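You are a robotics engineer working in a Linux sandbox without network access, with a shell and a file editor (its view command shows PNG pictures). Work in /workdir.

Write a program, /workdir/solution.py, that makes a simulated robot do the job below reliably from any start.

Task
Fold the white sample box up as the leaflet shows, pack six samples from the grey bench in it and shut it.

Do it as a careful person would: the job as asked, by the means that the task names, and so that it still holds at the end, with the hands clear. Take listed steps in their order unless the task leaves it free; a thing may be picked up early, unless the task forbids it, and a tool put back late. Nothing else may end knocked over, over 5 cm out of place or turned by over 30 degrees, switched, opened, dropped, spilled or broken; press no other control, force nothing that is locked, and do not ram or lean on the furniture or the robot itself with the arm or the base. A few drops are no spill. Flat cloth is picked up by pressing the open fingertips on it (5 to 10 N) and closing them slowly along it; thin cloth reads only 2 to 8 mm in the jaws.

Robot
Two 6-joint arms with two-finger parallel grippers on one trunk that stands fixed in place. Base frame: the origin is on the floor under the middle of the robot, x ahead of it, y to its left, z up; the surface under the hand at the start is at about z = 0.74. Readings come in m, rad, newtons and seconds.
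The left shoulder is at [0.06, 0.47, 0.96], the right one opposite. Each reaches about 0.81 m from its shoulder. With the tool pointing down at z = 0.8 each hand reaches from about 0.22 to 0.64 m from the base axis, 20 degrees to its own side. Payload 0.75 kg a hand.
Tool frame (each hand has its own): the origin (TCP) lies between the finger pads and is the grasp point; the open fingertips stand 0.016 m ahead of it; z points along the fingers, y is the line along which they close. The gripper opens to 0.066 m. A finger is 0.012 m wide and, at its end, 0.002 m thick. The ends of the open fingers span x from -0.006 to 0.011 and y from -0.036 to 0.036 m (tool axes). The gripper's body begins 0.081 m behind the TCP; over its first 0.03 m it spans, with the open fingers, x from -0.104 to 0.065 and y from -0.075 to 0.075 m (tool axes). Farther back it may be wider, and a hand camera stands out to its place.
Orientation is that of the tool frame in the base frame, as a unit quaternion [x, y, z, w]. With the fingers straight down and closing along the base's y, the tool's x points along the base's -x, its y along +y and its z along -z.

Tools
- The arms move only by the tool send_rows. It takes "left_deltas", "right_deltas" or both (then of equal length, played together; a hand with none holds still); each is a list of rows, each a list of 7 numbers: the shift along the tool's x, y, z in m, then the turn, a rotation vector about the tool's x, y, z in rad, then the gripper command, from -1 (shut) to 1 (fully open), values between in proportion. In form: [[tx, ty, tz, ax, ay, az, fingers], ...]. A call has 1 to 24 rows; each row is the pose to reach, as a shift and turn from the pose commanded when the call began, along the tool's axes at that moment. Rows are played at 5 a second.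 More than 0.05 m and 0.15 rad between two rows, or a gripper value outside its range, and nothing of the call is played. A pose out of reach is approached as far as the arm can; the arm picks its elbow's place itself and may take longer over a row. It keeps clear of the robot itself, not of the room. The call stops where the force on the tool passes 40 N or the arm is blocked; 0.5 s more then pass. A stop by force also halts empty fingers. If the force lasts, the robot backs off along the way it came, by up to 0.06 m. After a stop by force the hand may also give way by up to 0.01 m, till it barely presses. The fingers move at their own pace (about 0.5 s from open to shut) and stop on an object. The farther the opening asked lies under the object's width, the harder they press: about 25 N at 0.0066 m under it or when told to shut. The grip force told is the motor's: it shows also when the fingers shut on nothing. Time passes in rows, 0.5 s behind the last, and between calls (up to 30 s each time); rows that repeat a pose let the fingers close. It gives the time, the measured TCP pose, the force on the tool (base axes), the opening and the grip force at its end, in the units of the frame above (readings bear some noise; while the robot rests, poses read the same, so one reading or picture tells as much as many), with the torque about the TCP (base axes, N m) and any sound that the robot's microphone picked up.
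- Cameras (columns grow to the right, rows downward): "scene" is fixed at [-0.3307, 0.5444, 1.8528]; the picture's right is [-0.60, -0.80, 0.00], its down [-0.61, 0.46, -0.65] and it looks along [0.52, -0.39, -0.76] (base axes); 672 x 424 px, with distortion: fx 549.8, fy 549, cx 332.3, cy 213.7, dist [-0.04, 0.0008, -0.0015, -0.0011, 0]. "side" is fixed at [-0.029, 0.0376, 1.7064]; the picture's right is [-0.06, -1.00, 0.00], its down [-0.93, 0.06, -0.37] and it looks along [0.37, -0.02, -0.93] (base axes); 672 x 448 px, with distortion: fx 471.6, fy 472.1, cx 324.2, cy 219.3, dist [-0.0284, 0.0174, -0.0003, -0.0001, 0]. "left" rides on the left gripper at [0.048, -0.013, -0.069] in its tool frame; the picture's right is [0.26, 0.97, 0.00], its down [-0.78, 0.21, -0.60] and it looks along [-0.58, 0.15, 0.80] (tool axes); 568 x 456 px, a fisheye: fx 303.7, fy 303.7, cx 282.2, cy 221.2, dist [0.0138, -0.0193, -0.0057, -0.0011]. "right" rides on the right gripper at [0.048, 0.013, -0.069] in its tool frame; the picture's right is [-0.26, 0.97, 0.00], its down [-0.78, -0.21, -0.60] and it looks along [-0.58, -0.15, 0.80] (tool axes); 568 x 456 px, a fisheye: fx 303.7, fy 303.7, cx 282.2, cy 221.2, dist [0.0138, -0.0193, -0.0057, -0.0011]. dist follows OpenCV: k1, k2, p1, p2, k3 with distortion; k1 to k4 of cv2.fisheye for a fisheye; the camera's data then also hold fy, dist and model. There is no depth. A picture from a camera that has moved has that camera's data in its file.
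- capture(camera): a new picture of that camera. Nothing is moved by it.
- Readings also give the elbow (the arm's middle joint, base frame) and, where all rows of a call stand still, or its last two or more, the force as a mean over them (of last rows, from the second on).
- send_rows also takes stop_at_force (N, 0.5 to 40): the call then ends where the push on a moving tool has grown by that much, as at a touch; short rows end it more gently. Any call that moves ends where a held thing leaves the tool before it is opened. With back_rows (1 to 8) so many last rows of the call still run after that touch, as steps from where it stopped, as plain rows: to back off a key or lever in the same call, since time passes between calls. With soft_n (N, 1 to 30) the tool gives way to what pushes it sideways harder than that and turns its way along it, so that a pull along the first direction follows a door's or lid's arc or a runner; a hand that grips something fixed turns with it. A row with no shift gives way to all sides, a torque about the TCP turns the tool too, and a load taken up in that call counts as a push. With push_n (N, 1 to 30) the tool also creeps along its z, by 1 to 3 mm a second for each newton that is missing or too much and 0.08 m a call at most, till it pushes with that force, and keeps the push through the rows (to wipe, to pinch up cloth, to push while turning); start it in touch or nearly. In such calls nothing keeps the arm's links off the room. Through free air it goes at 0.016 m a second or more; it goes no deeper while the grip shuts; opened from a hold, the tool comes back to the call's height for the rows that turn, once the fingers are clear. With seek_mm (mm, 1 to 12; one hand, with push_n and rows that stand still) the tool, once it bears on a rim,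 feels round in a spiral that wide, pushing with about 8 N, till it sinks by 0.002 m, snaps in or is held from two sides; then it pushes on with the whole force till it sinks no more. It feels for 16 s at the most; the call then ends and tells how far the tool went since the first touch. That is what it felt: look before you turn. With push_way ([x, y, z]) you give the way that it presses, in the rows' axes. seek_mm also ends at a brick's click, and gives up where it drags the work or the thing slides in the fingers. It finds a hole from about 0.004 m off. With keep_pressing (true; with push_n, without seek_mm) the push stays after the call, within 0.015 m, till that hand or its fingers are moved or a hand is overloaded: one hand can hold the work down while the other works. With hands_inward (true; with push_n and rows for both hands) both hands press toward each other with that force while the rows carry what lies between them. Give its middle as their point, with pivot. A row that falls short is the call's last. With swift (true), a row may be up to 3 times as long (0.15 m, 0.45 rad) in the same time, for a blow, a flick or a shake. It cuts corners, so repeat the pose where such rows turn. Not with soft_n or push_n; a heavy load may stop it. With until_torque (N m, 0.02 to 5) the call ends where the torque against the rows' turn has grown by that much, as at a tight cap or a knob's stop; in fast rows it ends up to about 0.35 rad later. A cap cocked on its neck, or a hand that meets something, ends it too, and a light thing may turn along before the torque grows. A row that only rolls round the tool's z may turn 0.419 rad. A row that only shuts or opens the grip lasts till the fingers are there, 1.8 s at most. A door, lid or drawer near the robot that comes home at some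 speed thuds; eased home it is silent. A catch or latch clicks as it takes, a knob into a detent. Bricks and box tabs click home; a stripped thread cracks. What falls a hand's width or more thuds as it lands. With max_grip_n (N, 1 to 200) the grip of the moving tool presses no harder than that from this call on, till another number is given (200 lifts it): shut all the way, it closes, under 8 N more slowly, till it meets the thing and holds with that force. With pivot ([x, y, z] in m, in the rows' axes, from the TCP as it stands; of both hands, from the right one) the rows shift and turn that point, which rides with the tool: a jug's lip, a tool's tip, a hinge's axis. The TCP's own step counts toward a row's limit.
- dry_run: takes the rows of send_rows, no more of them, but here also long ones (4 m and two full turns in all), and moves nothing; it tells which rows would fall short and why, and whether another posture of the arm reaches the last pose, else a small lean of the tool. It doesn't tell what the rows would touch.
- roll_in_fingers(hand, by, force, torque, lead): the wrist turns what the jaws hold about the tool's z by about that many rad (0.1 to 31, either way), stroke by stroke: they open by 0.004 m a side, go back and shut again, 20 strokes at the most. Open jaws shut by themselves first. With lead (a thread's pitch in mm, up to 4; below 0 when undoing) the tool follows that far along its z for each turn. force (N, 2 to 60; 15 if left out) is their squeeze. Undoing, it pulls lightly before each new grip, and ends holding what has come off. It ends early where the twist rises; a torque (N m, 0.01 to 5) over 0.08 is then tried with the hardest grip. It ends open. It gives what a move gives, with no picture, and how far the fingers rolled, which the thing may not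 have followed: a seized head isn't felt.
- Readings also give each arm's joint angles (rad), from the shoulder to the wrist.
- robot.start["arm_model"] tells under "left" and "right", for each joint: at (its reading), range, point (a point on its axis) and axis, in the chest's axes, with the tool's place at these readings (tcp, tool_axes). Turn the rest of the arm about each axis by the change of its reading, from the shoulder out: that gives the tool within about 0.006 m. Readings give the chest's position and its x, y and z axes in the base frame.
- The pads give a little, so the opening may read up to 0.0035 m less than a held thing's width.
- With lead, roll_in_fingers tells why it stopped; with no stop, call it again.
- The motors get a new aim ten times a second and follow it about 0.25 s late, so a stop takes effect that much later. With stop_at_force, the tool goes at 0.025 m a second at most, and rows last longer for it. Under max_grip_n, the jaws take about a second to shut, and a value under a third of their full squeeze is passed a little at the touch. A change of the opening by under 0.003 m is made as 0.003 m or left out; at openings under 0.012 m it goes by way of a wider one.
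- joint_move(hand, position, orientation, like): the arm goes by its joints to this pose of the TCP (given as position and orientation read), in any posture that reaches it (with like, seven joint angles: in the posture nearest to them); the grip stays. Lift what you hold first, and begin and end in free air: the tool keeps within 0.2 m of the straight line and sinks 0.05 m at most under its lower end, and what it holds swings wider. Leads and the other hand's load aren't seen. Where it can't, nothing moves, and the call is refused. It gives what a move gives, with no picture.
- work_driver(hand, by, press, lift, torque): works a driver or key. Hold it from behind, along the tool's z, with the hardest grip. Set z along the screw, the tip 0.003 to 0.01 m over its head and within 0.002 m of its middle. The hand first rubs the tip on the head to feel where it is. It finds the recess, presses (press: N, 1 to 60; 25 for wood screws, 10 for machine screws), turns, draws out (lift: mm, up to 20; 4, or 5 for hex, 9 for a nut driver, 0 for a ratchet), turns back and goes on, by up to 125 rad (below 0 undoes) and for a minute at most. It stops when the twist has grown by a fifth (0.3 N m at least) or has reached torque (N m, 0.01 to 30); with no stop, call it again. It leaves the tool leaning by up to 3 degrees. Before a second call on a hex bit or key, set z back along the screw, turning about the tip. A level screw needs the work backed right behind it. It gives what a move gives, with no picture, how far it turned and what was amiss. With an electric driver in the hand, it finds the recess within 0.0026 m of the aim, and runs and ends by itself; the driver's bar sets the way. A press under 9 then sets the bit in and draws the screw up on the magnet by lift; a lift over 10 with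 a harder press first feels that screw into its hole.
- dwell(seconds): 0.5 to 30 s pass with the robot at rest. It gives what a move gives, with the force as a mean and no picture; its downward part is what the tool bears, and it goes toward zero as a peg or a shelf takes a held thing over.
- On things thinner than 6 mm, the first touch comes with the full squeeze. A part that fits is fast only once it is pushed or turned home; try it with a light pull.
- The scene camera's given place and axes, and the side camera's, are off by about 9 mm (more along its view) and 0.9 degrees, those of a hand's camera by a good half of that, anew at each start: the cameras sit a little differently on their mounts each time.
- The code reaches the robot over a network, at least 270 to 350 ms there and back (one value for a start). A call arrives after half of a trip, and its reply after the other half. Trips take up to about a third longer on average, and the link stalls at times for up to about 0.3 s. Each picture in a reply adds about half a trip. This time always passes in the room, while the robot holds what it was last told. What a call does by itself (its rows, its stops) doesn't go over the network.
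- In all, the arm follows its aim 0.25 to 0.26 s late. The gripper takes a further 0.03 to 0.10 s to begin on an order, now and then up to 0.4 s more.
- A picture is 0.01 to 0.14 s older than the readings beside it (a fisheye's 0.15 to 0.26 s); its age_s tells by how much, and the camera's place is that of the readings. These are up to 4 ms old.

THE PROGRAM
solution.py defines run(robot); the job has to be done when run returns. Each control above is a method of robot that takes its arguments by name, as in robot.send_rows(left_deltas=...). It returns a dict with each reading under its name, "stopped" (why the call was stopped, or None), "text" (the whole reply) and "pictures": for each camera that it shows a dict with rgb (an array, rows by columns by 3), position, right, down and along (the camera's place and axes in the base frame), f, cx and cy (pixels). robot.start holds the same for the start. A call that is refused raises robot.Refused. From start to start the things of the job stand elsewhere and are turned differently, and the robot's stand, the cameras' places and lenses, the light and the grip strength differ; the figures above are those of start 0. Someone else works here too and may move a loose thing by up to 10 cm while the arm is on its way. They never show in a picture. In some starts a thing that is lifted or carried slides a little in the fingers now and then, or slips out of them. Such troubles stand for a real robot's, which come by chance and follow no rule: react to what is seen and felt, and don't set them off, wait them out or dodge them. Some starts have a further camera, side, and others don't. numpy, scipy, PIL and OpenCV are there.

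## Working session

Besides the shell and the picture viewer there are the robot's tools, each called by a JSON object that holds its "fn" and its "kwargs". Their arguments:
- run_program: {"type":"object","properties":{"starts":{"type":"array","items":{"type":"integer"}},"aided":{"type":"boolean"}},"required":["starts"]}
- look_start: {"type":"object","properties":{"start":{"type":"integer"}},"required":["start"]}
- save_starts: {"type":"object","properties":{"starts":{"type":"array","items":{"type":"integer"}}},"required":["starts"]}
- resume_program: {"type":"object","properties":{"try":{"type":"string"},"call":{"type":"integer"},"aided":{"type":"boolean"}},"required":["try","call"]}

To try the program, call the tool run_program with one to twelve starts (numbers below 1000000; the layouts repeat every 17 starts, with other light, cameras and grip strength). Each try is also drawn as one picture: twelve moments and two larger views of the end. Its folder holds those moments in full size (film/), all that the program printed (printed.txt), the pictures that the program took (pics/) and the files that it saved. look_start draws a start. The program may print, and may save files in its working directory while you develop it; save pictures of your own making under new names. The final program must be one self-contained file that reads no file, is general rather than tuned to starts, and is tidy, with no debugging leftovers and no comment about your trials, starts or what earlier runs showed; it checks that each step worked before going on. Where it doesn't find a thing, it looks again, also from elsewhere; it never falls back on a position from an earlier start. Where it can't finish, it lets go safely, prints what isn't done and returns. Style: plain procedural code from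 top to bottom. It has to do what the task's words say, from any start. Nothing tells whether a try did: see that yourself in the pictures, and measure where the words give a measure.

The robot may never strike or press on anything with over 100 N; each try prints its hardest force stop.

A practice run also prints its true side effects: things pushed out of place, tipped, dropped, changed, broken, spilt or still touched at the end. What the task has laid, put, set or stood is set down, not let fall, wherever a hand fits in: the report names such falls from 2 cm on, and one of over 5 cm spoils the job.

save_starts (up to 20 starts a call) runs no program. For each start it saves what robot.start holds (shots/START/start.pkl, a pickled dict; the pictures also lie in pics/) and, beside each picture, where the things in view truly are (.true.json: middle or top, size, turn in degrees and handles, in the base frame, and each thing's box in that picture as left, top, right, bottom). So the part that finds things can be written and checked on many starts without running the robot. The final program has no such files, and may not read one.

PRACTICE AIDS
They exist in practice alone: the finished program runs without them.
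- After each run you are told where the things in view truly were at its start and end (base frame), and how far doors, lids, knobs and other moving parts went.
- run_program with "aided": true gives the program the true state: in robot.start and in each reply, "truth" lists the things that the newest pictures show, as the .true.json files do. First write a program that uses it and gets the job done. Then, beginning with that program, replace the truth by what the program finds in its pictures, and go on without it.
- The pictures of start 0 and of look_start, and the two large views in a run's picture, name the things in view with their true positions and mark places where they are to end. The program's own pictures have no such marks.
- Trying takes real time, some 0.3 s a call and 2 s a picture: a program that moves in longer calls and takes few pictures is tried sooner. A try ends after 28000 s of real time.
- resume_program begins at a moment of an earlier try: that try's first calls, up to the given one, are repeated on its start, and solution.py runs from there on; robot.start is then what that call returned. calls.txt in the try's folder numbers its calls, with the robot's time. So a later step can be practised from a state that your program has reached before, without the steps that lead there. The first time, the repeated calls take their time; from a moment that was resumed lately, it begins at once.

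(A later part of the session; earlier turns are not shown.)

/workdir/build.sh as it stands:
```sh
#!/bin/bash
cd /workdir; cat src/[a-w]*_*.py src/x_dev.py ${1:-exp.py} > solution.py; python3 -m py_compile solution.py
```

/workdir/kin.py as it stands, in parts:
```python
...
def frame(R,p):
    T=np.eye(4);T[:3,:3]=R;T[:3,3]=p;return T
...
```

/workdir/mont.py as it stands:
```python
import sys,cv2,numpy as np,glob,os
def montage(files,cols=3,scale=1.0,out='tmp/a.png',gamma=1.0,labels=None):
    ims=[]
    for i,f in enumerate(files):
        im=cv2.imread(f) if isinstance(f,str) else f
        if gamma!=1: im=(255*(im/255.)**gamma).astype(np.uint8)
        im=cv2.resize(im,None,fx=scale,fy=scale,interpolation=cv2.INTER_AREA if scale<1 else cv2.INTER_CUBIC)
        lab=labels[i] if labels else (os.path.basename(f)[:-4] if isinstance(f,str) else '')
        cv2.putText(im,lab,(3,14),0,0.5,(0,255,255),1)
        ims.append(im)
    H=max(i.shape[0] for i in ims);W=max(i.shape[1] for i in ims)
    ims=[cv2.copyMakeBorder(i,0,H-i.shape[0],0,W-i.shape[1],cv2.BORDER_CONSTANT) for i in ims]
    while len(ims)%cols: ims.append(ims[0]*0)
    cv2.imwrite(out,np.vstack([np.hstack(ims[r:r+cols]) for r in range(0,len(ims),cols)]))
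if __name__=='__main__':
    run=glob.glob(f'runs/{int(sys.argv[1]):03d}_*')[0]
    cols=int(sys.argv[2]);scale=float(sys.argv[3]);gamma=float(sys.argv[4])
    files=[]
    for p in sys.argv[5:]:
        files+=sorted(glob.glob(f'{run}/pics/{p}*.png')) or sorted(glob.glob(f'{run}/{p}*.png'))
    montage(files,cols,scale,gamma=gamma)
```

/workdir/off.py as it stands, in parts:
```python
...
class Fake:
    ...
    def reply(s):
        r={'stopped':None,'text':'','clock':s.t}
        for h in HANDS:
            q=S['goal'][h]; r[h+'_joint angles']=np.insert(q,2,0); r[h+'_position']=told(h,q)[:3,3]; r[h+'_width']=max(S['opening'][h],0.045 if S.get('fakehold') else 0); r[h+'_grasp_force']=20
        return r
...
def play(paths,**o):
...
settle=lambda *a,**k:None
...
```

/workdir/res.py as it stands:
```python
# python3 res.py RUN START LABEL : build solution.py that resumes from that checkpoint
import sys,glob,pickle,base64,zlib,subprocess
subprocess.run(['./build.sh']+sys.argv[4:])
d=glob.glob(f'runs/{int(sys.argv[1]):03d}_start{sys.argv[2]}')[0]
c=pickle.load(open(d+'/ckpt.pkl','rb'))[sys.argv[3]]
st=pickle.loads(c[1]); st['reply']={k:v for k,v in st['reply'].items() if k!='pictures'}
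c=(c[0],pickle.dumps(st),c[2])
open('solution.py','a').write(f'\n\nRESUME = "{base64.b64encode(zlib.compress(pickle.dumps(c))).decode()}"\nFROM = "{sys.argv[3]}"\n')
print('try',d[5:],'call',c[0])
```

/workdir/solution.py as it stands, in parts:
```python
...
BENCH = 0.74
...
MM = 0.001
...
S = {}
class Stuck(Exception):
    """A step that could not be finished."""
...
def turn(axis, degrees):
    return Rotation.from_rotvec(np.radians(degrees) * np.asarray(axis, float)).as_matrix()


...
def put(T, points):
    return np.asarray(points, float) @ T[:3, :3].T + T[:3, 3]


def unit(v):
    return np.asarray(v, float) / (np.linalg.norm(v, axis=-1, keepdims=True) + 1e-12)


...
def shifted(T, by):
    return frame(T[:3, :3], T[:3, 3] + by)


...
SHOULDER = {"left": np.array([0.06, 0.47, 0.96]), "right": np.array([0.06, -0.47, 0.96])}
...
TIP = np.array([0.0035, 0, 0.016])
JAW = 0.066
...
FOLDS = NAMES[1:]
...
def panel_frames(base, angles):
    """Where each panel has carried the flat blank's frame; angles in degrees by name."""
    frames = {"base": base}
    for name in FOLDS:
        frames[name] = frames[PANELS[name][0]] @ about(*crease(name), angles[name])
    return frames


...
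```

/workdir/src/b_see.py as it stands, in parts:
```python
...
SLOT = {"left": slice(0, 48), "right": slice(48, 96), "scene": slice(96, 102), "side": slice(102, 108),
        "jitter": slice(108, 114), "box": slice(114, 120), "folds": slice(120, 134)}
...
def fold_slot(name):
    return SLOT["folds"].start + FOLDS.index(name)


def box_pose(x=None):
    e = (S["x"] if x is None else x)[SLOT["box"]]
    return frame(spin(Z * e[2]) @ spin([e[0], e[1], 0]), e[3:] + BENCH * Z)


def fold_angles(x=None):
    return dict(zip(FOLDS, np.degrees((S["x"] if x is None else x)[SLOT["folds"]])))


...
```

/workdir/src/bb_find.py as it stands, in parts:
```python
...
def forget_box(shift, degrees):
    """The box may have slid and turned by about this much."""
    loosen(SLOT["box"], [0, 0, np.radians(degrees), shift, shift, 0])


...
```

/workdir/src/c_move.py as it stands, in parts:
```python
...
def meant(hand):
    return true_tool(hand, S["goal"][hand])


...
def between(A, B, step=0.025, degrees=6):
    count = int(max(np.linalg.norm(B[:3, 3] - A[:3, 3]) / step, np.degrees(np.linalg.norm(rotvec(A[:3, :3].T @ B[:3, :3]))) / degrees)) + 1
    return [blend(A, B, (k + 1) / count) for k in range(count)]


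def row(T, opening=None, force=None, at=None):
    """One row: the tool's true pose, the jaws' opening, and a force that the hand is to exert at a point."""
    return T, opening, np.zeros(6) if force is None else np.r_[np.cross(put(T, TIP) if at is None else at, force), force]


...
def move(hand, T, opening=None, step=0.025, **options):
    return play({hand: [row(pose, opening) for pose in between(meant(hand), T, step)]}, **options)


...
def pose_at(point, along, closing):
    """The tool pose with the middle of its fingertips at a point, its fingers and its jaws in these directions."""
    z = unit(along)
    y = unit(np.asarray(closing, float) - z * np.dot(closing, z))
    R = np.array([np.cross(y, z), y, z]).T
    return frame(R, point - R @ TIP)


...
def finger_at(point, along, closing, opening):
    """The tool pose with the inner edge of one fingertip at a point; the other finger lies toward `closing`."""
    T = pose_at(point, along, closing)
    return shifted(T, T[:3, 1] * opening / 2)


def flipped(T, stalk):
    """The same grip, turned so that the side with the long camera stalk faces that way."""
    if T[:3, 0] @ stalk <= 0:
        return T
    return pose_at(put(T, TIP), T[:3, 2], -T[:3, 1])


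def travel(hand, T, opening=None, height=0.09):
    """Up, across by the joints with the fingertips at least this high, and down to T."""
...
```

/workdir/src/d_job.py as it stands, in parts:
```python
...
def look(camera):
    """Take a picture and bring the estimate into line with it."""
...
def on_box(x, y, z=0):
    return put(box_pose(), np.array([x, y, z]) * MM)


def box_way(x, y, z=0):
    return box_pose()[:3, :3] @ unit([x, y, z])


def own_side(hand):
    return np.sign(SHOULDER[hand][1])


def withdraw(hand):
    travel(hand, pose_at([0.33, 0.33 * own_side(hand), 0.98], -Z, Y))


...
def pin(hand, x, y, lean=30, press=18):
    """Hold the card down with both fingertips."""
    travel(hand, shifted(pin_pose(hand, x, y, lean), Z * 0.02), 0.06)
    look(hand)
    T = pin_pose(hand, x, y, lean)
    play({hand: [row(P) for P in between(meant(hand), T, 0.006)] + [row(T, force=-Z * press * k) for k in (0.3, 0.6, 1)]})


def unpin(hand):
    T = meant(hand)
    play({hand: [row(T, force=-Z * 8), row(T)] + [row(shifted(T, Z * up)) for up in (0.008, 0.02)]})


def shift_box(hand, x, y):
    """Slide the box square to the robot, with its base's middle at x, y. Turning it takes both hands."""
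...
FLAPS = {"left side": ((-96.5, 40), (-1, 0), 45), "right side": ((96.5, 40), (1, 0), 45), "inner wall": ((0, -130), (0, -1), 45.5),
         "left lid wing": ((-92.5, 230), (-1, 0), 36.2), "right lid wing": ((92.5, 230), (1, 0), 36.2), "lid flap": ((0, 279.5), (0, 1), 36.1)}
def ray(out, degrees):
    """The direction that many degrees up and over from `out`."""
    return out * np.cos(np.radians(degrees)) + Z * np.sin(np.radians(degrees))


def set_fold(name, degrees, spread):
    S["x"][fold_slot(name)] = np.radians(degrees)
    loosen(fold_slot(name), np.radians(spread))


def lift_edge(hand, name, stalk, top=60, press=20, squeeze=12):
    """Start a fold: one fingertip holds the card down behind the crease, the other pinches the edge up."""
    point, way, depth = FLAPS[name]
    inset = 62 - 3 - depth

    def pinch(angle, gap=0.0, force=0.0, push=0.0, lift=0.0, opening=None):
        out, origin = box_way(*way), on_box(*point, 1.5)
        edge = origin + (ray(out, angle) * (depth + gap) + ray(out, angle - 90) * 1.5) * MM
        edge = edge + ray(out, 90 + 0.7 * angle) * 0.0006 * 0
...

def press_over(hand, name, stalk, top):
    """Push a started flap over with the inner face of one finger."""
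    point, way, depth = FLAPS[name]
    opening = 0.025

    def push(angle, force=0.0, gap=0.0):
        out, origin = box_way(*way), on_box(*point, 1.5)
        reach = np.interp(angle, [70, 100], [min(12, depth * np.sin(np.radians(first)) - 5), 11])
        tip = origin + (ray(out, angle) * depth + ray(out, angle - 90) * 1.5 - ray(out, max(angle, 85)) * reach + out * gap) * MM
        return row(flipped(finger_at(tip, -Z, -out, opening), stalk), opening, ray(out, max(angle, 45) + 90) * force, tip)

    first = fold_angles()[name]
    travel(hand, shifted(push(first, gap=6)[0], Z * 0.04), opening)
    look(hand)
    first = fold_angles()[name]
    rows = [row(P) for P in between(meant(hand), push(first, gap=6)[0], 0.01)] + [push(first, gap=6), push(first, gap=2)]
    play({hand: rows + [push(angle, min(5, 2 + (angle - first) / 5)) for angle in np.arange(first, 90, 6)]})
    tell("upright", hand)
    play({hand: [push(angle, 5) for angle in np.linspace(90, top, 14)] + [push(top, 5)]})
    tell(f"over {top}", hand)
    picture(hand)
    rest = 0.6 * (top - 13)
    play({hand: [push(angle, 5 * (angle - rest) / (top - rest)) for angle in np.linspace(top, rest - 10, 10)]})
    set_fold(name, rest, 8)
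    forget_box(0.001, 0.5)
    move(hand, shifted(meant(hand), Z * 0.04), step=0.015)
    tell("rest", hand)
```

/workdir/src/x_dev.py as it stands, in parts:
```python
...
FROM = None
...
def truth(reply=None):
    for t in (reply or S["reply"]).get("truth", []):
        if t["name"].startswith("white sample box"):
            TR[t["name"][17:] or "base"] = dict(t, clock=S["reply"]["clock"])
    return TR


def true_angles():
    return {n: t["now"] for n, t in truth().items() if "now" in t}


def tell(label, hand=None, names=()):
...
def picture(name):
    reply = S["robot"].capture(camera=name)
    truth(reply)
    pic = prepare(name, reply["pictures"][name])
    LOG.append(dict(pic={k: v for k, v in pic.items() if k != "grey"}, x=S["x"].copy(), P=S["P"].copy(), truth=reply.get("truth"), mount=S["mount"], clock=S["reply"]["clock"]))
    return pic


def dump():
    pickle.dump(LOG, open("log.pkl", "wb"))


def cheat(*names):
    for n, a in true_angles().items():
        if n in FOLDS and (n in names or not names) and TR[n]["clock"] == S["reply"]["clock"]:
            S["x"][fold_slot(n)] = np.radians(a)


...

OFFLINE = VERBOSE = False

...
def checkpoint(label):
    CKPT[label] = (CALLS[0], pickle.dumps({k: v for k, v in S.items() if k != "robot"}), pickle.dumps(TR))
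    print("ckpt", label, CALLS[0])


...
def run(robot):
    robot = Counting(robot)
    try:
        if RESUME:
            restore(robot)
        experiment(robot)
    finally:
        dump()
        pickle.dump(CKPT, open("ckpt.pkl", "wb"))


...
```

```bash
cd /workdir
python3 - <<'E'
s=open('src/d_job.py').read()
a=s.index('def lift_edge'); b=s.index('def press_over')
s=s[:a]+'''def pinch_up(hand, name, top, squeeze, lean):
    """One fingertip holds the card down behind the crease, the other pinches the edge up. True if it held."""
    point, way, depth = FLAPS[name]

    def pinch(angle, gap=0.0, press=0.0, share=0.0, up=0.0, lift=0.0, opening=None):
        out, origin = box_way(*way), on_box(*point, 1.5 + lift + 5 * np.sin(np.radians(lean)))
        edge = origin + (ray(out, angle) * (depth + gap) + ray(out, angle - 90) * 1.5) * MM
        inner = origin + (out * (depth - 59) + Z * (up + 1.5 + 2 * np.sin(np.radians(0.7 * angle)))) * MM
        crease_way = np.cross(out, Z)
        away = crease_way * np.sign(crease_way @ (origin - SHOULDER[hand]))
        along = turn(np.cross(-Z, away), lean) @ -Z if angle == 0 else None
        down = np.cross(unit(edge - inner), crease_way)
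        along = down * np.cos(np.radians(lean)) + away * np.sin(np.radians(lean))
        T = flipped(pose_at((edge + inner) / 2, along, edge - inner), away)
        return row(T, np.linalg.norm(edge - inner) if opening is None else opening, -(Z + 0.13 * out) * press, inner + share * (edge - inner))

    travel(hand, *pinch(0, 4, lift=30)[:2], height=0.06)
    look(hand)
    hover = pinch(0, 4, up=2, lift=5)[0]
    move(hand, hover, step=0.01)
    settle(hand, hover)
    play({hand: [pinch(0, 4, up=2, lift=2), pinch(0, 4, up=2)] + [pinch(0, gap, 5, 1, up) for gap, up in ((4, 2), (4, 2), (2, 1), (0, 1), (-1, 1))]})
    play({hand: [pinch(0, 0, press, 0.3, opening=S["opening"][hand]) for press in (18, 27)] + [pinch(0, 0, 27, 0.3, opening=0)] * 2}, max_grip_n=squeeze)
    width, held = S["reply"][hand + "_width"], True
    for first, last in ((0, 25), (25, top)):
        held = held and play({hand: [pinch(angle, 0, 27, opening=0) for angle in np.linspace(first, last, 11)[1:]]})
        held = held and S["reply"][hand + "_grasp_force"] > 4 and S["reply"][hand + "_width"] > width - 0.012
        tell(f"pinch {last}", hand)
    if held:
        play({hand: [pinch(angle, 0, 20, opening=0) for angle in np.linspace(top, top / 2, 5)[1:]]
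              + [pinch(top / 2, 6, press) for press in (8, 3, 0)] + [pinch(top / 2, 6, lift=5)]})
    T = meant(hand)
    move(hand, shifted(T, -T[:3, 2] * 0.03), step=0.012, max_grip_n=200)
    set_fold(name, *((0.6 * (top - 13), 5) if held else (fold_angles()[name], 4)))
    forget_box(0.004, 1)
    return held


def lift_edge(hand, name, top=50):
    """Start the fold of a flap that lies flat."""
    for squeeze, lean in ((14, 25), (15, 0), (12, 25), (16, 25), (13, 0)) * 3:
        if pinch_up(hand, name, top, squeeze, lean):
            return
    raise Stuck(f"the {name} would not come up")


'''+s[b:]
s=s.replace("        along = turn(np.cross(-Z, away), lean) @ -Z if angle == 0 else None\n","")
s=s.replace("min(5, 2 + (angle - first) / 5)","min(6, 3 + (angle - first) / 4)")
open('src/d_job.py','w').write(s)
s=open('src/x_dev.py').read()
s=s.replace("    finally:\n        dump()","    finally:\n        checkpoint('end')\n        dump()")
open('src/x_dev.py','w').write(s)
E
cat > exp.py <<'E'


def experiment(robot):
    lift_edge("left", "right side")
    lift_edge("left", "left side")
    checkpoint("started")
    withdraw("left")
    pin("right", 0, -65, 38, 25)
    cheat()
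    press_over("left", "left side", Y, 175)
    press_over("left", "right side", Y, 160)
    unpin("right")
    tell("done")
    look("left")


def offline(robot):
    S["x"][SLOT["box"]] = [0, 0, 0, 0.41, 0.1, 0]
    withdraw("right")
    for n in ("right side", "left side", "right lid wing", "left lid wing"):
        S["fakehold"] = True
        pinch_up("left", n, 50, 14, 25)
        pinch_up("left", n, 50, 14, 0)
E
python3 off.py; python3 res.py 17 7 shifted
```

```text
  15 pinch 25     slack 0.29l2 pitch 0.46l miss -0l bench 44l room 21l hands 139 box 43l
  18 pinch 50     slack 0.15l6 pitch 0.07l miss -0l bench 41l room 77l hands 397 box 42l
  38 pinch 25     slack 0.10l2 pitch 0.03l miss -0l bench 45l room 28l hands 351 box 44l
  41 pinch 50     slack 0.39l2 pitch 0.55l miss -0l bench 52l room 89l hands 350 box 55l
  56 pinch 25     slack 0.37l2 pitch 0.26l miss -0l bench 44l room 34l hands 321 box 43l
  59 pinch 50     slack 0.52l2 pitch 0.75l miss -0l bench 41l room 72l hands 384 box 42l
  74 pinch 25     slack 0.57l2 pitch 0.66l miss -0l bench 45l room 34l hands 316 box 44l
  77 pinch 50     slack 0.40l2 pitch 1.05l miss -0l bench 52l room 76l hands 335 box 55l
  93 pinch 25     slack 0.45l2 pitch 0.59l miss -0l bench 44l room 34l hands 316 box 45l
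  95 pinch 50     slack 0.10l6 pitch 0.37l miss -0l bench 46l room 79l hands 570 box 44l
 111 pinch 25     slack 0.38l6 pitch 0.40l miss -0l bench 47l room 40l hands 514 box 45l
 113 pinch 50     slack 0.64l2 pitch 0.25l miss -0l bench 64l room 90l hands 521 box 70l
 129 pinch 25     slack 0.46l6 pitch 0.32l miss -0l bench 44l room 47l hands 506 box 45l
 131 pinch 50     slack 0.71l2 pitch 0.75l miss -0l bench 46l room 77l hands 560 box 44l
 146 pinch 25     slack 0.69l3 pitch 0.37l miss -0l bench 47l room 47l hands 495 box 45l
 149 pinch 50     slack 0.69l2 pitch 0.79l miss -0l bench 64l room 81l hands 510 box 70l
try 017_start7 call 74
```

```bash
cd /workdir; sed -i 's/((14, 25), (15, 0), (12, 25), (16, 25), (13, 0)) \* 3/((14, 12), (15, 0), (12, 12), (16, 12), (13, 0)) * 3/; s/def lift_edge(hand, name, top=50)/def lift_edge(hand, name, top=46)/' src/d_job.py; python3 res.py 17 7 shifted
```

```text
try 017_start7 call 74
```

{"fn": "resume_program", "kwargs": {"try": "017_start7", "call": 74, "aided": true}}

```text
start 7: the program ran to its end; ended at 346 s after 61 calls; force stops 0; side effects: none; picture: runs/024_start7/film.png
truly, at the start (base frame, m): white sample box middle [0.389, 0.145, 0.741], turned 8.0 degrees; sample middle [0.488, -0.149, 0.749], turned -88.0 degrees; white sample box inside top [0.389, 0.146, 0.743], turned 8.0 degrees; sample middle [0.519, -0.224, 0.749], turned -82.0 degrees; sample middle [0.422, -0.239, 0.749], turned -78.0 degrees; sample middle [0.321, -0.248, 0.749], turned -67.0 degrees; sample middle [0.405, -0.112, 0.749], turned -96.0 degrees; sample middle [0.318, -0.102, 0.749], turned -119.0 degrees; white sample box front wall middle [0.403, 0.041, 0.741], turned to -0.0 degrees (shut 90.0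, open 0.0); white sample box left front ear middle [0.285, 0.023, 0.741], turned to -0.0 degrees (shut 90.0, open 0.0); white sample box wall top middle [0.406, 0.016, 0.741], turned to -0.0 degrees (shut 90.0, open 0.0); white sample box inner wall middle [0.41, -0.01, 0.741], turned to 0.0 degrees (shut 90.0, open 0.0); white sample box left side middle [0.271, 0.129, 0.741], turned to 0.0 degrees (shut 90.0, open 0.0); white sample box right front ear middle [0.521, 0.054, 0.741], turned to -0.0 degrees (shut 90.0, open 0.0); white sample box back wall middle [0.375, 0.248, 0.741], turned to -0.0 degrees (shut 90.0, open 0.0); white sample box right side middle [0.507, 0.16, 0.741], turned to 0.0 degrees (shut 90.0, open 0.0)
truly, at the end (base frame, m): white sample box middle [0.392, 0.109, 0.742], turned 0.0 degrees; sample middle [0.591, -0.37, 0.749], turned -179.0 degrees; white sample box inside top [0.392, 0.111, 0.743], turned 0.0 degrees; sample middle [0.511, -0.37, 0.749], turned 179.0 degrees; sample middle [0.43, -0.371, 0.749], turned -177.0 degrees; sample middle [0.349, -0.372, 0.749], turned -178.0 degrees; sample middle [0.59, -0.294, 0.749], turned 179.0 degrees; sample middle [0.509, -0.294, 0.749], turned -179.0 degrees; white sample box front wall middle [0.392, 0.005, 0.742], turned to 0.1 degrees (shut 90.0, open 0.0); white sample box wall top middle [0.392, -0.021, 0.742], turned to -0.0 degrees (shut 90.0, open 0.0); white sample box right side middle [0.493, 0.109, 0.764], turned to 77.5 degrees (shut 90.0, open 0.0); white sample box right back ear middle [0.496, 0.213, 0.763], turned to -5.3 degrees (shut 90.0, open 0.0); white sample box inner wall middle [0.392, -0.047, 0.742], turned to -0.0 degrees (shut 90.0, open 0.0); white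 sample box left front ear middle [0.28, 0.005, 0.762], turned to -24.9 degrees (shut 90.0, open 0.0); white sample box left side middle [0.291, 0.109, 0.764], turned to 79.9 degrees (shut 90.0, open 0.0); white sample box right front ear middle [0.496, 0.002, 0.763], turned to -5.3 degrees (shut 90.0, open 0.0)
truly, parts that move: white sample box front wall turns from 90 (shut) to 0 (open) degrees: -0 at the start, -0 to 0.3 on the way, 0.1 at the end; white sample box left front ear turns from 90 (shut) to 0 (open) degrees: -0 at the start, -30.4 to 0.1 on the way, -24.9 at the end; white sample box wall top turns from 90 (shut) to 0 (open) degrees: -0 at the start, -0 to -0 on the way, -0 at the end; white sample box inner wall turns from 90 (shut) to 0 (open) degrees: 0 at the start, 0 to 0 on the way, -0 at the end; white sample box left side turns from 90 (shut) to 0 (open) degrees: 0 at the start, 0 to 148 on the way, 79.9 at the end; white sample box right front ear turns from 90 (shut) to 0 (open) degrees: -0 at the start, -16.5 to -0 on the way, -5.3 at the end; white sample box back wall turns from 90 (shut) to 0 (open) degrees: -0 at the start, -0 to 0.1 on the way, 0 at the end; white sample box right side turns from 90 (shut) to 0 (open) degrees: 0 at the start, 0 to 142.4 on the way, 77.5 at the end
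   look left err 2,-5,-0.2 
218s pinch 25: box 404,105,2 rs=21 |l 108,44,10 lag -2.5,4.2,-2.0 w54.5 g11 F13,-7,18
221s pinch 46: box 409,106,2 rs=5 |l 87,46,3 lag -19.1,5.7,-16.7 w0.0 g0 F-1,1,14
   look left err 3,-5,-0.2 
244s pinch 25: box 398,106,4 rs=19 |l 106,45,8 lag -4.2,4.8,-3.2 w42.1 g15 F7,-3,17
244s pinch 46: box 398,106,4 rs=19 |l 106,45,8 lag -4.2,4.8,-3.2 w42.1 g15 F7,-3,17
   look left err 2,-6,-0.8 
265s pinch 25: box 389,109,3 rs=28 |l 107,44,11 lag -3.0,4.3,-1.6 w55.7 g10 F15,-8,17
269s pinch 46: box 386,110,3 rs=46 |l 103,45,16 lag -2.4,5.4,-3.4 w48.8 g6 F10,-6,16
   look left err 3,-3,-0.7 rs20/46
290s pinch 25: box 375,111,2 ls=21 rs?=46 |l -113,42,9 lag -2.7,2.4,-3.0 w51.5 g12 F-9,5,27
293s pinch 46: box 376,111,2 ls=39 rs?=46 |l -109,43,15 lag -3.6,2.8,-4.0 w49.5 g12 F-14,6,34
ckpt started 115
   look right err -6,-5,-1.4 ls31/16
   look left err 2,-6,-1.0 ls19/16
318s upright: box 392,109,0 ls=79 rs?=21 |l -85,38,38 lag 2.9,-1.7,2.4 w26.0 g2 F-11,5,5
322s over 175: box 392,109,0 ls=147 lfe=-26 lbe=-26 rs?=21 |l -51,38,17 lag -1.2,-2.1,10.9 w26.5 g2 F-12,12,28
327s rest: box 392,109,0 ls=80 lfe=-25 lbe=-25 rs?=21 |l -87,40,75 lag -0.1,0.5,-0.8 w25.3 g0 F-1,1,-5
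   look left err -1,-3,-1.1 ls97/80 lfe0/-25 lbe-0/-25
335s upright: box 392,109,0 ls?=80 lfe=-25 lbe?=-25 rs=94 |l 85,40,37 lag -2.7,0.2,1.8 w26.0 g3 F13,-7,-1
339s over 160: box 392,109,0 ls?=80 lfe=-25 lbe?=-25 rs=142 rbe=-14 rfe=-14 |l 59,41,23 lag 6.8,0.5,8.5 w26.0 g2 F8,-3,12
344s rest: box 392,109,0 ls=80 lfe=-25 lbe?=-25 rs=78 rbe=-5 rfe=-5 |l 93,41,72 lag -1.0,0.8,-2.2 w25.3 g0 F-0,1,-5
346s done: box 392,109,0 ls=80 lfe=-25 lbe?=-25 rs=78 rbe=-5 rfe=-5
   look left err -1,-3,-0.9 ls90/80 lfe0/-25 lbe-0/-25 rs98/78 rbe0/-5 rfe-0/-5
ckpt end 135
```

```bash
cd /workdir; cat runs/024_start7/printed.txt | head -30
```

```text
   look left err 2,-5,-0.2 
218s pinch 25: box 404,105,2 rs=21 |l 108,44,10 lag -2.5,4.2,-2.0 w54.5 g11 F13,-7,18
221s pinch 46: box 409,106,2 rs=5 |l 87,46,3 lag -19.1,5.7,-16.7 w0.0 g0 F-1,1,14
   look left err 3,-5,-0.2 
244s pinch 25: box 398,106,4 rs=19 |l 106,45,8 lag -4.2,4.8,-3.2 w42.1 g15 F7,-3,17
244s pinch 46: box 398,106,4 rs=19 |l 106,45,8 lag -4.2,4.8,-3.2 w42.1 g15 F7,-3,17
   look left err 2,-6,-0.8 
265s pinch 25: box 389,109,3 rs=28 |l 107,44,11 lag -3.0,4.3,-1.6 w55.7 g10 F15,-8,17
269s pinch 46: box 386,110,3 rs=46 |l 103,45,16 lag -2.4,5.4,-3.4 w48.8 g6 F10,-6,16
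   look left err 3,-3,-0.7 rs20/46
290s pinch 25: box 375,111,2 ls=21 rs?=46 |l -113,42,9 lag -2.7,2.4,-3.0 w51.5 g12 F-9,5,27
293s pinch 46: box 376,111,2 ls=39 rs?=46 |l -109,43,15 lag -3.6,2.8,-4.0 w49.5 g12 F-14,6,34
ckpt started 115
   look right err -6,-5,-1.4 ls31/16
   look left err 2,-6,-1.0 ls19/16
318s upright: box 392,109,0 ls=79 rs?=21 |l -85,38,38 lag 2.9,-1.7,2.4 w26.0 g2 F-11,5,5
322s over 175: box 392,109,0 ls=147 lfe=-26 lbe=-26 rs?=21 |l -51,38,17 lag -1.2,-2.1,10.9 w26.5 g2 F-12,12,28
327s rest: box 392,109,0 ls=80 lfe=-25 lbe=-25 rs?=21 |l -87,40,75 lag -0.1,0.5,-0.8 w25.3 g0 F-1,1,-5
   look left err -1,-3,-1.1 ls97/80 lfe0/-25 lbe-0/-25
335s upright: box 392,109,0 ls?=80 lfe=-25 lbe?=-25 rs=94 |l 85,40,37 lag -2.7,0.2,1.8 w26.0 g3 F13,-7,-1
339s over 160: box 392,109,0 ls?=80 lfe=-25 lbe?=-25 rs=142 rbe=-14 rfe=-14 |l 59,41,23 lag 6.8,0.5,8.5 w26.0 g2 F8,-3,12
344s rest: box 392,109,0 ls=80 lfe=-25 lbe?=-25 rs=78 rbe=-5 rfe=-5 |l 93,41,72 lag -1.0,0.8,-2.2 w25.3 g0 F-0,1,-5
346s done: box 392,109,0 ls=80 lfe=-25 lbe?=-25 rs=78 rbe=-5 rfe=-5
   look left err -1,-3,-0.9 ls90/80 lfe0/-25 lbe-0/-25 rs98/78 rbe0/-5 rfe-0/-5
ckpt end 135
```

```bash
cd /workdir
python3 - <<'E'
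s=open('src/d_job.py').read()
s+='''

# ---------------------------------------------------------------- ears and the double front wall

def on_panel(name, point, **changes):
    """A point of the flat blank (mm) on this panel, and the panel's axes, with some folds at other angles."""
    T = panel_frames(box_pose(), dict(fold_angles(), **{key.replace("_", " "): angle for key, angle in changes.items()}))[name]
    return put(T, np.array(point) * MM), T[:3, :3]


def sweep_ear(hand, name, top=155):
    """Swing an ear in with the shut fingertips."""
    across, along = (1 if "right" in name else -1), (1 if "back" in name else -1)
    fingers = turn(box_way(-own_side(hand), 0), 20) @ -Z

    def push(angle, force=0.0):
        rim, axes = on_panel(name, (across * 139, along * 112, 0), **{name: angle})
        R = flipped(pose_at(rim, fingers, box_way(1, 0)), fingers)[:3, :3]
        stand_off = abs(axes[:, 2] @ R[:, :2]) @ [0.0095, 0.0075]
        return row(frame(R, rim - axes[:, 2] * stand_off + fingers * 0.013 - R @ TIP), 0, axes[:, 2] * force)

    travel(hand, shifted(push(-40)[0], Z * 0.035), 0)
    look(hand)
    first = min(0, fold_angles()[name]) - 25
    play({hand: [row(P) for P in between(meant(hand), push(first)[0], 0.012)] + [push(angle, 1.5) for angle in np.arange(first, top + 1, 10)] + [push(top, 1.5)]})
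    tell(f"{name} {top}", hand)
    play({hand: [push(angle) for angle in np.linspace(top, 85, 5)] + [row(shifted(push(75)[0], Z * up)) for up in (0.01, 0.025)]})
    set_fold(name, 0.6 * (top - 13), 8)
    tell("rest", hand)


def roll_front(hand):
    """Raise the front wall and roll the inner wall over the ears with the leading finger, till the jaws pinch both."""
    out = box_way(0, -1)
    outside = on_box(0, -83.5) @ out

    def push(front, roll, force=0.0, gap=0.0, down=0.0, pinch=0.0):
        angle = front + roll
        edge, axes = on_panel("inner wall", (0, -175.5, 0), front_wall=front, wall_top=roll / 2, inner_wall=roll / 2)
        lean = np.interp(angle, [60, 135, 180, 210, 250], [45, 35, 22, 10, 0])
        slope = max(angle, 114 - lean)
        reach = min(0.012, (edge[2] - BENCH - 0.003) / max(0.1, np.sin(np.radians(min(slope, 90)))))
        tip = edge - ray(out, slope) * reach + out * gap - Z * down - axes[:, 2] * np.interp(angle, [180, 240], [0.001, 0])
        opening = np.clip((outside - tip @ out) / np.cos(np.radians(lean)) + np.interp(angle, [150, 180], [0.004, 0]) - pinch, 0, JAW)
        T = flipped(finger_at(tip, ray(out, 270 - lean), out, opening), X)
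        return row(T, opening, ray(out, np.clip(angle, 60, 180) + 90) * force, tip)

    angles = fold_angles()
    front, roll = angles["front wall"], angles["wall top"] + angles["inner wall"]
    travel(hand, shifted(push(front, roll, gap=0.008)[0], Z * 0.03), 0)
    look(hand)
    angles = fold_angles()
    front, roll = angles["front wall"], angles["wall top"] + angles["inner wall"]
    rows = [row(P) for P in between(meant(hand), push(front, roll, gap=0.008)[0], 0.008)] + [push(front, roll, gap=gap) for gap in (0.008, 0.004, 0)]
    play({hand: rows + [push(front + k * 2.5, roll + k * 2.5, 3) for k in range(1, 6)]})
    tell("scooped", hand)
    play({hand: [push(angle, roll + 14, 3) for angle in np.linspace(front + 15, 90, 16)]})
    tell("front up", hand)
    picture(hand)
    for first, last in ((roll + 14, 60), (60, 90), (90, 120), (120, 150), (150, 180)):
        play({hand: [push(90, angle, 5) for angle in np.linspace(first, last, 6)[1:]]})
        tell(f"roll {last}", hand)
        picture(hand)
    play({hand: [push(90, 180, 5, pinch=0.01)] * 3})
    tell("pinch", hand)
    play({hand: [push(90, 180, force, pinch=0.01) for force in (10, 15, 20, 20)]})
    tell("down", hand)
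    play({hand: [push(90, 180, 5, pinch=0.01), push(90, 180, 0, pinch=0.01)] + [row(push(90, 180)[0], 0.025)] * 3})
    tell("open", hand)
    move(hand, shifted(meant(hand), Z * 0.06), step=0.015)
    for name in ("front wall", "wall top", "inner wall", "left side", "right side", "left front ear", "right front ear"):
        set_fold(name, 90, 2)
    look(hand)
    tell("rest", hand)
'''
open('src/d_job.py','w').write(s)
s=open('src/x_dev.py').read()
s=s.replace("    truth(reply)\n    pic = prepare","""    truth(reply)
    if CHEAT:
        for n, a in true_angles().items():
            if n in FOLDS:
                i = fold_slot(n)
                if any(t["name"] == "white sample box " + n for t in reply["truth"]):
                    S["x"][i] = np.radians(a); S["P"][i] = 0; S["P"][:, i] = 0; S["P"][i, i] = 1e-4
    pic = prepare""").replace("OFFLINE = VERBOSE = False","OFFLINE = VERBOSE = CHEAT = False")
open('src/x_dev.py','w').write(s)
E
cat > exp.py <<'E'


CHEAT = True


def experiment(robot):
    if FROM == "end":
        cheat(); picture("scene")
        shift_box("right", 0.41, 0.05)
        withdraw("left")
        lift_edge("right", "inner wall")
        withdraw("right")
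        pin("left", 0, 40, 40, 25)
        checkpoint("pinned")
    sweep_ear("right", "left front ear")
    sweep_ear("right", "right front ear")
    checkpoint("ears")
    roll_front("right")
    picture("scene")


def offline(robot):
    S["x"][SLOT["box"]] = [0, 0, 0, 0.41, 0.05, 0]
    withdraw("left"); withdraw("right")
    set_fold("left side", 76, 1); set_fold("right side", 76, 1)
    S["fakehold"] = True
    pinch_up("right", "inner wall", 46, 14, 12)
    set_fold("wall top", 6, 1); set_fold("inner wall", 6, 1)
    withdraw("right")
    pin("left", 0, 40, 40, 25); tell("pin")
    sweep_ear("right", "left front ear")
    sweep_ear("right", "right front ear")
    roll_front("right")
E
python3 off.py
```

```text
  16 pinch 25     slack 0.33r2 pitch 0.68r miss -0r bench 62r room 150r hands 139 box 38r
  19 pinch 46     slack 0.09r2 pitch 1.23r miss -0r bench 53r room 152r hands 247 box 35r
  35 pin          slack 0.17r2 pitch 0.59l miss -0l bench 24l room 136l hands 257 box 24l
  44 left front ear 155 slack 0.54r2 pitch 0.48r miss -0r bench 83r room 24r hands 60 box 64r
  47 rest         slack 0.54r2 pitch 0.62r miss -0r bench 95r room 72r hands 60 box 71r
  56 right front ear 155 slack 0.03r2 pitch 0.70r miss -0r bench 83r room 26r hands 60 box 64r
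  58 rest         slack 0.13r2 pitch 0.98r miss -0r bench 95r room 80r hands 60 box 71r
  66 scooped      slack 0.36r2 pitch 0.67r miss -0r bench 14r room 99r hands 93 box 64r
  70 front up     slack 0.57r2 pitch 0.65r miss -0r bench 43r room 115r hands 104 box 77r
  72 roll 60      slack 0.52r2 pitch 0.66r miss -0r bench 99r room 142r hands 79 box 76r
  74 roll 90      slack 0.45r2 pitch 0.71r miss -0r bench 101r room 140r hands 53 box 64r
  76 roll 120     slack 0.33r2 pitch 0.85r miss -0r bench 104r room 139r hands 33 box 55r
  78 roll 150     slack 0.24r2 pitch 1.07r miss -0r bench 94r room 134r hands 26 box 43r
  80 roll 180     slack 0.20r2 pitch 1.20r miss -0r bench 81r room 126r hands 27 box 30r
  81 pinch        slack 0.19r2 pitch 1.22r miss -0r bench 81r room 126r hands 35 box 30r
  83 down         slack 0.19r2 pitch 1.22r miss -0r bench 81r room 126r hands 35 box 30r
  85 open         slack 0.19r2 pitch 1.20r miss -0r bench 81r room 126r hands 35 box 30r
  87 rest         slack 0.23r2 pitch 1.23r miss -0r bench 93r room 133r hands 26 box 42r
```

```bash
cd /workdir; sed -i 's/shift_box("right", 0.41, 0.05)/shift_box("right", 0.41, 0.03)/' exp.py; python3 res.py 24 7 end
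```

```text
try 024_start7 call 135
```

{"fn": "resume_program", "kwargs": {"try": "024_start7", "call": 135, "aided": true}}

```text
start 7: the program ran to its end; ended at 645 s after 143 calls; force stops 7, the hardest at 50 N; side effects: sample box is still touched; picture: runs/025_start7/film.png
truly, at the start (base frame, m): white sample box middle [0.389, 0.145, 0.741], turned 8.0 degrees; sample middle [0.488, -0.149, 0.749], turned -88.0 degrees; white sample box inside top [0.389, 0.146, 0.743], turned 8.0 degrees; sample middle [0.519, -0.224, 0.749], turned -82.0 degrees; sample middle [0.422, -0.239, 0.749], turned -78.0 degrees; sample middle [0.321, -0.248, 0.749], turned -67.0 degrees; sample middle [0.405, -0.112, 0.749], turned -96.0 degrees; sample middle [0.318, -0.102, 0.749], turned -119.0 degrees; white sample box front wall middle [0.403, 0.041, 0.741], turned to -0.0 degrees (shut 90.0, open 0.0); white sample box left front ear middle [0.285, 0.023, 0.741], turned to -0.0 degrees (shut 90.0, open 0.0); white sample box wall top middle [0.406, 0.016, 0.741], turned to -0.0 degrees (shut 90.0, open 0.0); white sample box inner wall middle [0.41, -0.01, 0.741], turned to 0.0 degrees (shut 90.0, open 0.0); white sample box left side middle [0.271, 0.129, 0.741], turned to 0.0 degrees (shut 90.0, open 0.0); white sample box right front ear middle [0.521, 0.054, 0.741], turned to -0.0 degrees (shut 90.0, open 0.0); white sample box back wall middle [0.375, 0.248, 0.741], turned to -0.0 degrees (shut 90.0, open 0.0); white sample box right side middle [0.507, 0.16, 0.741], turned to 0.0 degrees (shut 90.0, open 0.0)
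truly, at the end (base frame, m): white sample box middle [0.392, 0.109, 0.741], turned 0.0 degrees; sample middle [0.591, -0.37, 0.749], turned -179.0 degrees; white sample box inside top [0.392, 0.11, 0.743], turned 0.0 degrees; sample middle [0.511, -0.37, 0.749], turned 179.0 degrees; sample middle [0.43, -0.371, 0.749], turned -177.0 degrees; sample middle [0.349, -0.372, 0.749], turned -178.0 degrees; sample middle [0.59, -0.294, 0.749], turned 179.0 degrees; sample middle [0.509, -0.294, 0.749], turned -179.0 degrees; white sample box front wall middle [0.392, 0.004, 0.741], turned to -0.0 degrees (shut 90.0, open 0.0); white sample box right side middle [0.494, 0.109, 0.764], turned to 77.5 degrees (shut 90.0, open 0.0); white sample box wall top middle [0.392, -0.022, 0.742], turned to 0.2 degrees (shut 90.0, open 0.0); white sample box inner wall middle [0.392, -0.047, 0.742], turned to -0.1 degrees (shut 90.0, open 0.0); white sample box right front ear middle [0.496, 0.002, 0.763], turned to -5.3 degrees (shut 90.0, open 0.0); white sample box left side middle [0.292, 0.109, 0.764], turned to 79.9 degrees (shut 90.0, open 0.0); white sample box back wall middle [0.392, 0.213, 0.741], turned to 0.0 degrees (shut 90.0, open 0.0); white sample box left front ear middle [0.28, 0.004, 0.762], turned to -24.8 degrees (shut 90.0, open 0.0)
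truly, parts that move: white sample box front wall turns from 90 (shut) to 0 (open) degrees: -0 at the start, -0 to 0.3 on the way, -0 at the end; white sample box left front ear turns from 90 (shut) to 0 (open) degrees: -0 at the start, -30.4 to 0.1 on the way, -24.8 at the end; white sample box wall top turns from 90 (shut) to 0 (open) degrees: -0 at the start, -0 to 0.2 on the way, 0.2 at the end; white sample box inner wall turns from 90 (shut) to 0 (open) degrees: 0 at the start, -0.1 to 0 on the way, -0.1 at the end; white sample box left side turns from 90 (shut) to 0 (open) degrees: 0 at the start, 0 to 148 on the way, 79.9 at the end; white sample box right front ear turns from 90 (shut) to 0 (open) degrees: -0 at the start, -16.5 to -0 on the way, -5.3 at the end; white sample box back wall turns from 90 (shut) to 0 (open) degrees: -0 at the start, -0 to 0.1 on the way, 0 at the end; white sample box right side turns from 90 (shut) to 0 (open) degrees: 0 at the start, 0 to 142.4 on the way, 77.5 at the end
0 lfe=-25 lbe?=-25 rs=78 rbe?=-5 rfe=-5 |r 2,-162,1 lag 1.8,-18.3,-10.7 w0.0 g3 F-13,-22,21
549s pinch 46: box 392,109,0 ls?=80 lfe=-25 lbe?=-25 rs=78 rbe?=-5 rfe=-5 |r 2,-162,1 lag 1.8,-18.3,-10.7 w0.0 g3 F-13,-22,21
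   look right err 18,-79,-0.7 
567s pinch 25: box 392,109,0 ls?=80 lfe=-25 lbe?=-25 rs=78 rbe?=-5 rfe=-5 |r -1,-166,1 lag -0.7,-22.3,-11.6 w0.0 g16 F-9,-21,21
570s pinch 46: box 392,109,0 ls=80 lfe=-25 lbe?=-25 rs=78 rbe?=-5 rfe=-5 |r -1,-148,1 lag -1.1,-8.2,-18.3 w0.0 g16 F-7,-18,13
   look left err 18,-79,-0.7 
ckpt pinned 248
   look right err 18,-79,-0.7 
598s left front ear 155: box 392,109,0 ls=80 lfe=-25 lbe?=-25 rs=78 rbe?=-5 rfe=-5 |r -80,-43,44 lag -0.1,5.3,8.7 w0.0 g26 F-4,-9,2
600s rest: box 392,109,0 ls=80 lfe=-25 lbe?=-25 rs=78 rbe?=-5 rfe=-5 |r -72,-89,70 lag 3.6,5.1,9.1 w0.0 g26 F2,1,-5
   look right err 18,-79,-0.7 
609s right front ear 155: box 392,109,0 ls=80 lfe=-25 lbe?=-25 rs=78 rbe?=-5 rfe=-5 |r 90,-47,51 lag 8.4,1.6,14.9 w0.0 g26 F-12,-11,1
611s rest: box 392,109,0 ls=80 lfe=-25 lbe?=-25 rs=78 rbe?=-5 rfe=-5 |r 81,-91,72 lag 3.5,3.6,10.2 w0.0 g25 F-0,0,-4
ckpt ears 257
   look right err -3,-49,-2.7 
621s scooped: box 392,109,0 ls=80 lfe=-25 lbe?=-25 rs=78 rbe?=-5 rfe=-5 |r 2,-158,31 lag 2.0,8.8,12.9 w0.0 g26 F-1,-3,-6
625s front up: box 392,109,0 ls=80 lfe=-25 lbe?=-25 rs=78 rbe?=-5 rfe=-5 |r 1,-90,79 lag 0.1,6.1,12.0 w52.0 g0 F-6,-6,2
627s roll 60: box 392,109,0 ls=80 lfe=-25 lbe?=-25 rs=78 rbe?=-5 rfe=-5 |r 0,-79,58 lag -0.9,3.0,5.0 w66.0 g0 F-6,-8,2
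629s roll 90: box 392,109,0 ls=80 lfe=-25 lbe?=-25 rs=78 rbe?=-5 rfe=-5 |r 4,-80,45 lag 2.7,-2.8,3.3 w66.0 g0 F-6,-9,1
632s roll 120: box 392,109,0 ls=80 lfe=-25 lbe?=-25 rs=78 rbe?=-5 rfe=-5 |r 4,-82,35 lag 3.0,-1.4,3.7 w66.0 g0 F-6,-11,1
634s roll 150: box 392,109,0 ls=80 lfe=-25 lbe?=-25 rs=78 rbe?=-5 rfe=-5 |r 6,-86,24 lag 4.5,-1.3,4.5 w56.8 g0 F-7,-12,1
636s roll 180: box 392,109,0 ls=80 lfe=-25 lbe?=-25 rs=78 rbe?=-5 rfe=-5 |r 4,-93,9 lag 3.3,0.2,2.8 w39.8 g0 F8,13,-3
638s pinch: box 392,109,0 ls=80 lfe=-25 lbe?=-25 rs=78 rbe?=-5 rfe=-5 |r 5,-88,11 lag 4.8,0.4,4.5 w29.9 g0 F-7,-12,2
640s down: box 392,109,0 ls=80 lfe=-25 lbe?=-25 rs=78 rbe?=-5 rfe=-5 |r 3,-91,2 lag 2.3,-3.4,-3.8 w30.1 g0 F4,6,13
642s open: box 392,109,0 ls=80 lfe=-25 lbe?=-25 rs=78 rbe?=-5 rfe=-5 |r 4,-87,15 lag 3.2,5.5,9.2 w24.8 g0 F8,14,-4
   look right err -3,-49,-2.7 
644s rest: box 392,109,0 ls=80 lfe=-25 lbe?=-25 rs=78 rbe?=-5 rfe=-5 |r 4,-88,76 lag 3.4,5.4,10.0 w24.8 g0 F0,0,-5
ckpt end 278
```

```bash
cd /workdir; cat runs/025_start7/printed.txt | head -24
```

```text
   ## right hand out of reach, approached as far as the arm can: row 1 (row 1: joint 2 at its end (1 is at the shoulder); short by 0.009 m and 0.0 rad)
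   look right err 18,-79,-0.7 
   look right err 18,-79,-0.7 
   ## stopped in row 3 (right hand): the force on the tool passed its limit at 40 N (the readings are from after the stop); the commanded pose is now the measured one
375s pinch 25: box 392,109,0 ls=80 lfe=-25 lbe?=-25 rs=78 rbe?=-5 rfe=-5 |r -4,-140,2 lag -4.4,4.6,-10.7 w5.1 g0 F1,-3,9
375s pinch 46: box 392,109,0 ls=80 lfe=-25 lbe?=-25 rs=78 rbe?=-5 rfe=-5 |r -4,-140,2 lag -4.4,4.6,-10.7 w5.1 g0 F1,-3,9
   look right err 18,-79,-0.7 
   ## stopped in row 2 (right hand): the force on the tool passed its limit at 40 N (the readings are from after the stop); the commanded pose is now the measured one
392s pinch 25: box 392,109,0 ls?=80 lfe=-25 lbe?=-25 rs=78 rbe?=-5 rfe=-5 |r 2,-168,-0 lag 0.0,0.0,0.0 w0.0 g0 F6,5,2
392s pinch 46: box 392,109,0 ls?=80 lfe=-25 lbe?=-25 rs=78 rbe?=-5 rfe=-5 |r 2,-168,-0 lag 0.0,0.0,0.0 w0.0 g0 F6,5,2
   look right err 18,-79,-0.7 
410s pinch 25: box 392,109,0 ls=80 lfe=-25 lbe?=-25 rs=78 rbe?=-5 rfe=-5 |r -2,-159,1 lag -2.2,-15.1,-11.7 w0.0 g12 F-7,-16,17
410s pinch 46: box 392,109,0 ls=80 lfe=-25 lbe?=-25 rs=78 rbe?=-5 rfe=-5 |r -2,-159,1 lag -2.2,-15.1,-11.7 w0.0 g12 F-7,-16,17
   look right err 18,-79,-0.7 
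   ## stopped in row 3 (right hand): the force on the tool passed its limit at 48 N (the readings are from after the stop); the commanded pose is now the measured one
427s pinch 25: box 392,109,0 ls?=80 lfe=-25 lbe?=-25 rs=78 rbe?=-5 rfe=-5 |r -2,-169,1 lag -2.2,-24.9,-11.7 w0.0 g12 F-12,-24,22
427s pinch 46: box 392,109,0 ls?=80 lfe=-25 lbe?=-25 rs=78 rbe?=-5 rfe=-5 |r -2,-169,1 lag -2.2,-24.9,-11.7 w0.0 g12 F-12,-24,22
   look right err 18,-79,-0.7 
449s pinch 25: box 392,109,0 ls=80 lfe=-25 lbe?=-25 rs=78 rbe?=-5 rfe=-5 |r 1,-162,1 lag 0.6,-18.2,-10.7 w0.0 g6 F-11,-19,20
449s pinch 46: box 392,109,0 ls=80 lfe=-25 lbe?=-25 rs=78 rbe?=-5 rfe=-5 |r 1,-162,1 lag 0.6,-18.2,-10.7 w0.0 g6 F-11,-19,20
   look right err 18,-79,-0.7 
470s pinch 25: box 392,109,0 ls=80 lfe=-25 lbe?=-25 rs=78 rbe?=-5 rfe=-5 |r -2,-160,1 lag -2.0,-15.8,-11.9 w0.0 g26 F-7,-14,17
470s pinch 46: box 392,109,0 ls=80 lfe=-25 lbe?=-25 rs=78 rbe?=-5 rfe=-5 |r -2,-160,1 lag -2.0,-15.8,-11.9 w0.0 g26 F-7,-14,17
   look right err 18,-79,-0.7 
```

```bash
cd /workdir
python3 - <<'E'
import cv2,glob,numpy as np
from mont import montage
fs=sorted(glob.glob('runs/024_start7/pics/*.png'))
print([f[-13:] for f in fs])
f2=sorted(glob.glob('runs/025_start7/pics/*.png'))
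sel=fs[-6:-1:2]+fs[-1:]+[f for f in f2 if 'scene' in f][:1]+[f for f in f2 if 'right' in f][2:3]
montage(sel,3,0.9,gamma=0.9)
E
```

```text
['/100_left.png', '/102_left.png', '/112_left.png', '/124_left.png', '/138_left.png', '151_right.png', '/154_left.png', '/158_left.png', '/162_left.png', '/165_left.png', '/170_left.png']
```

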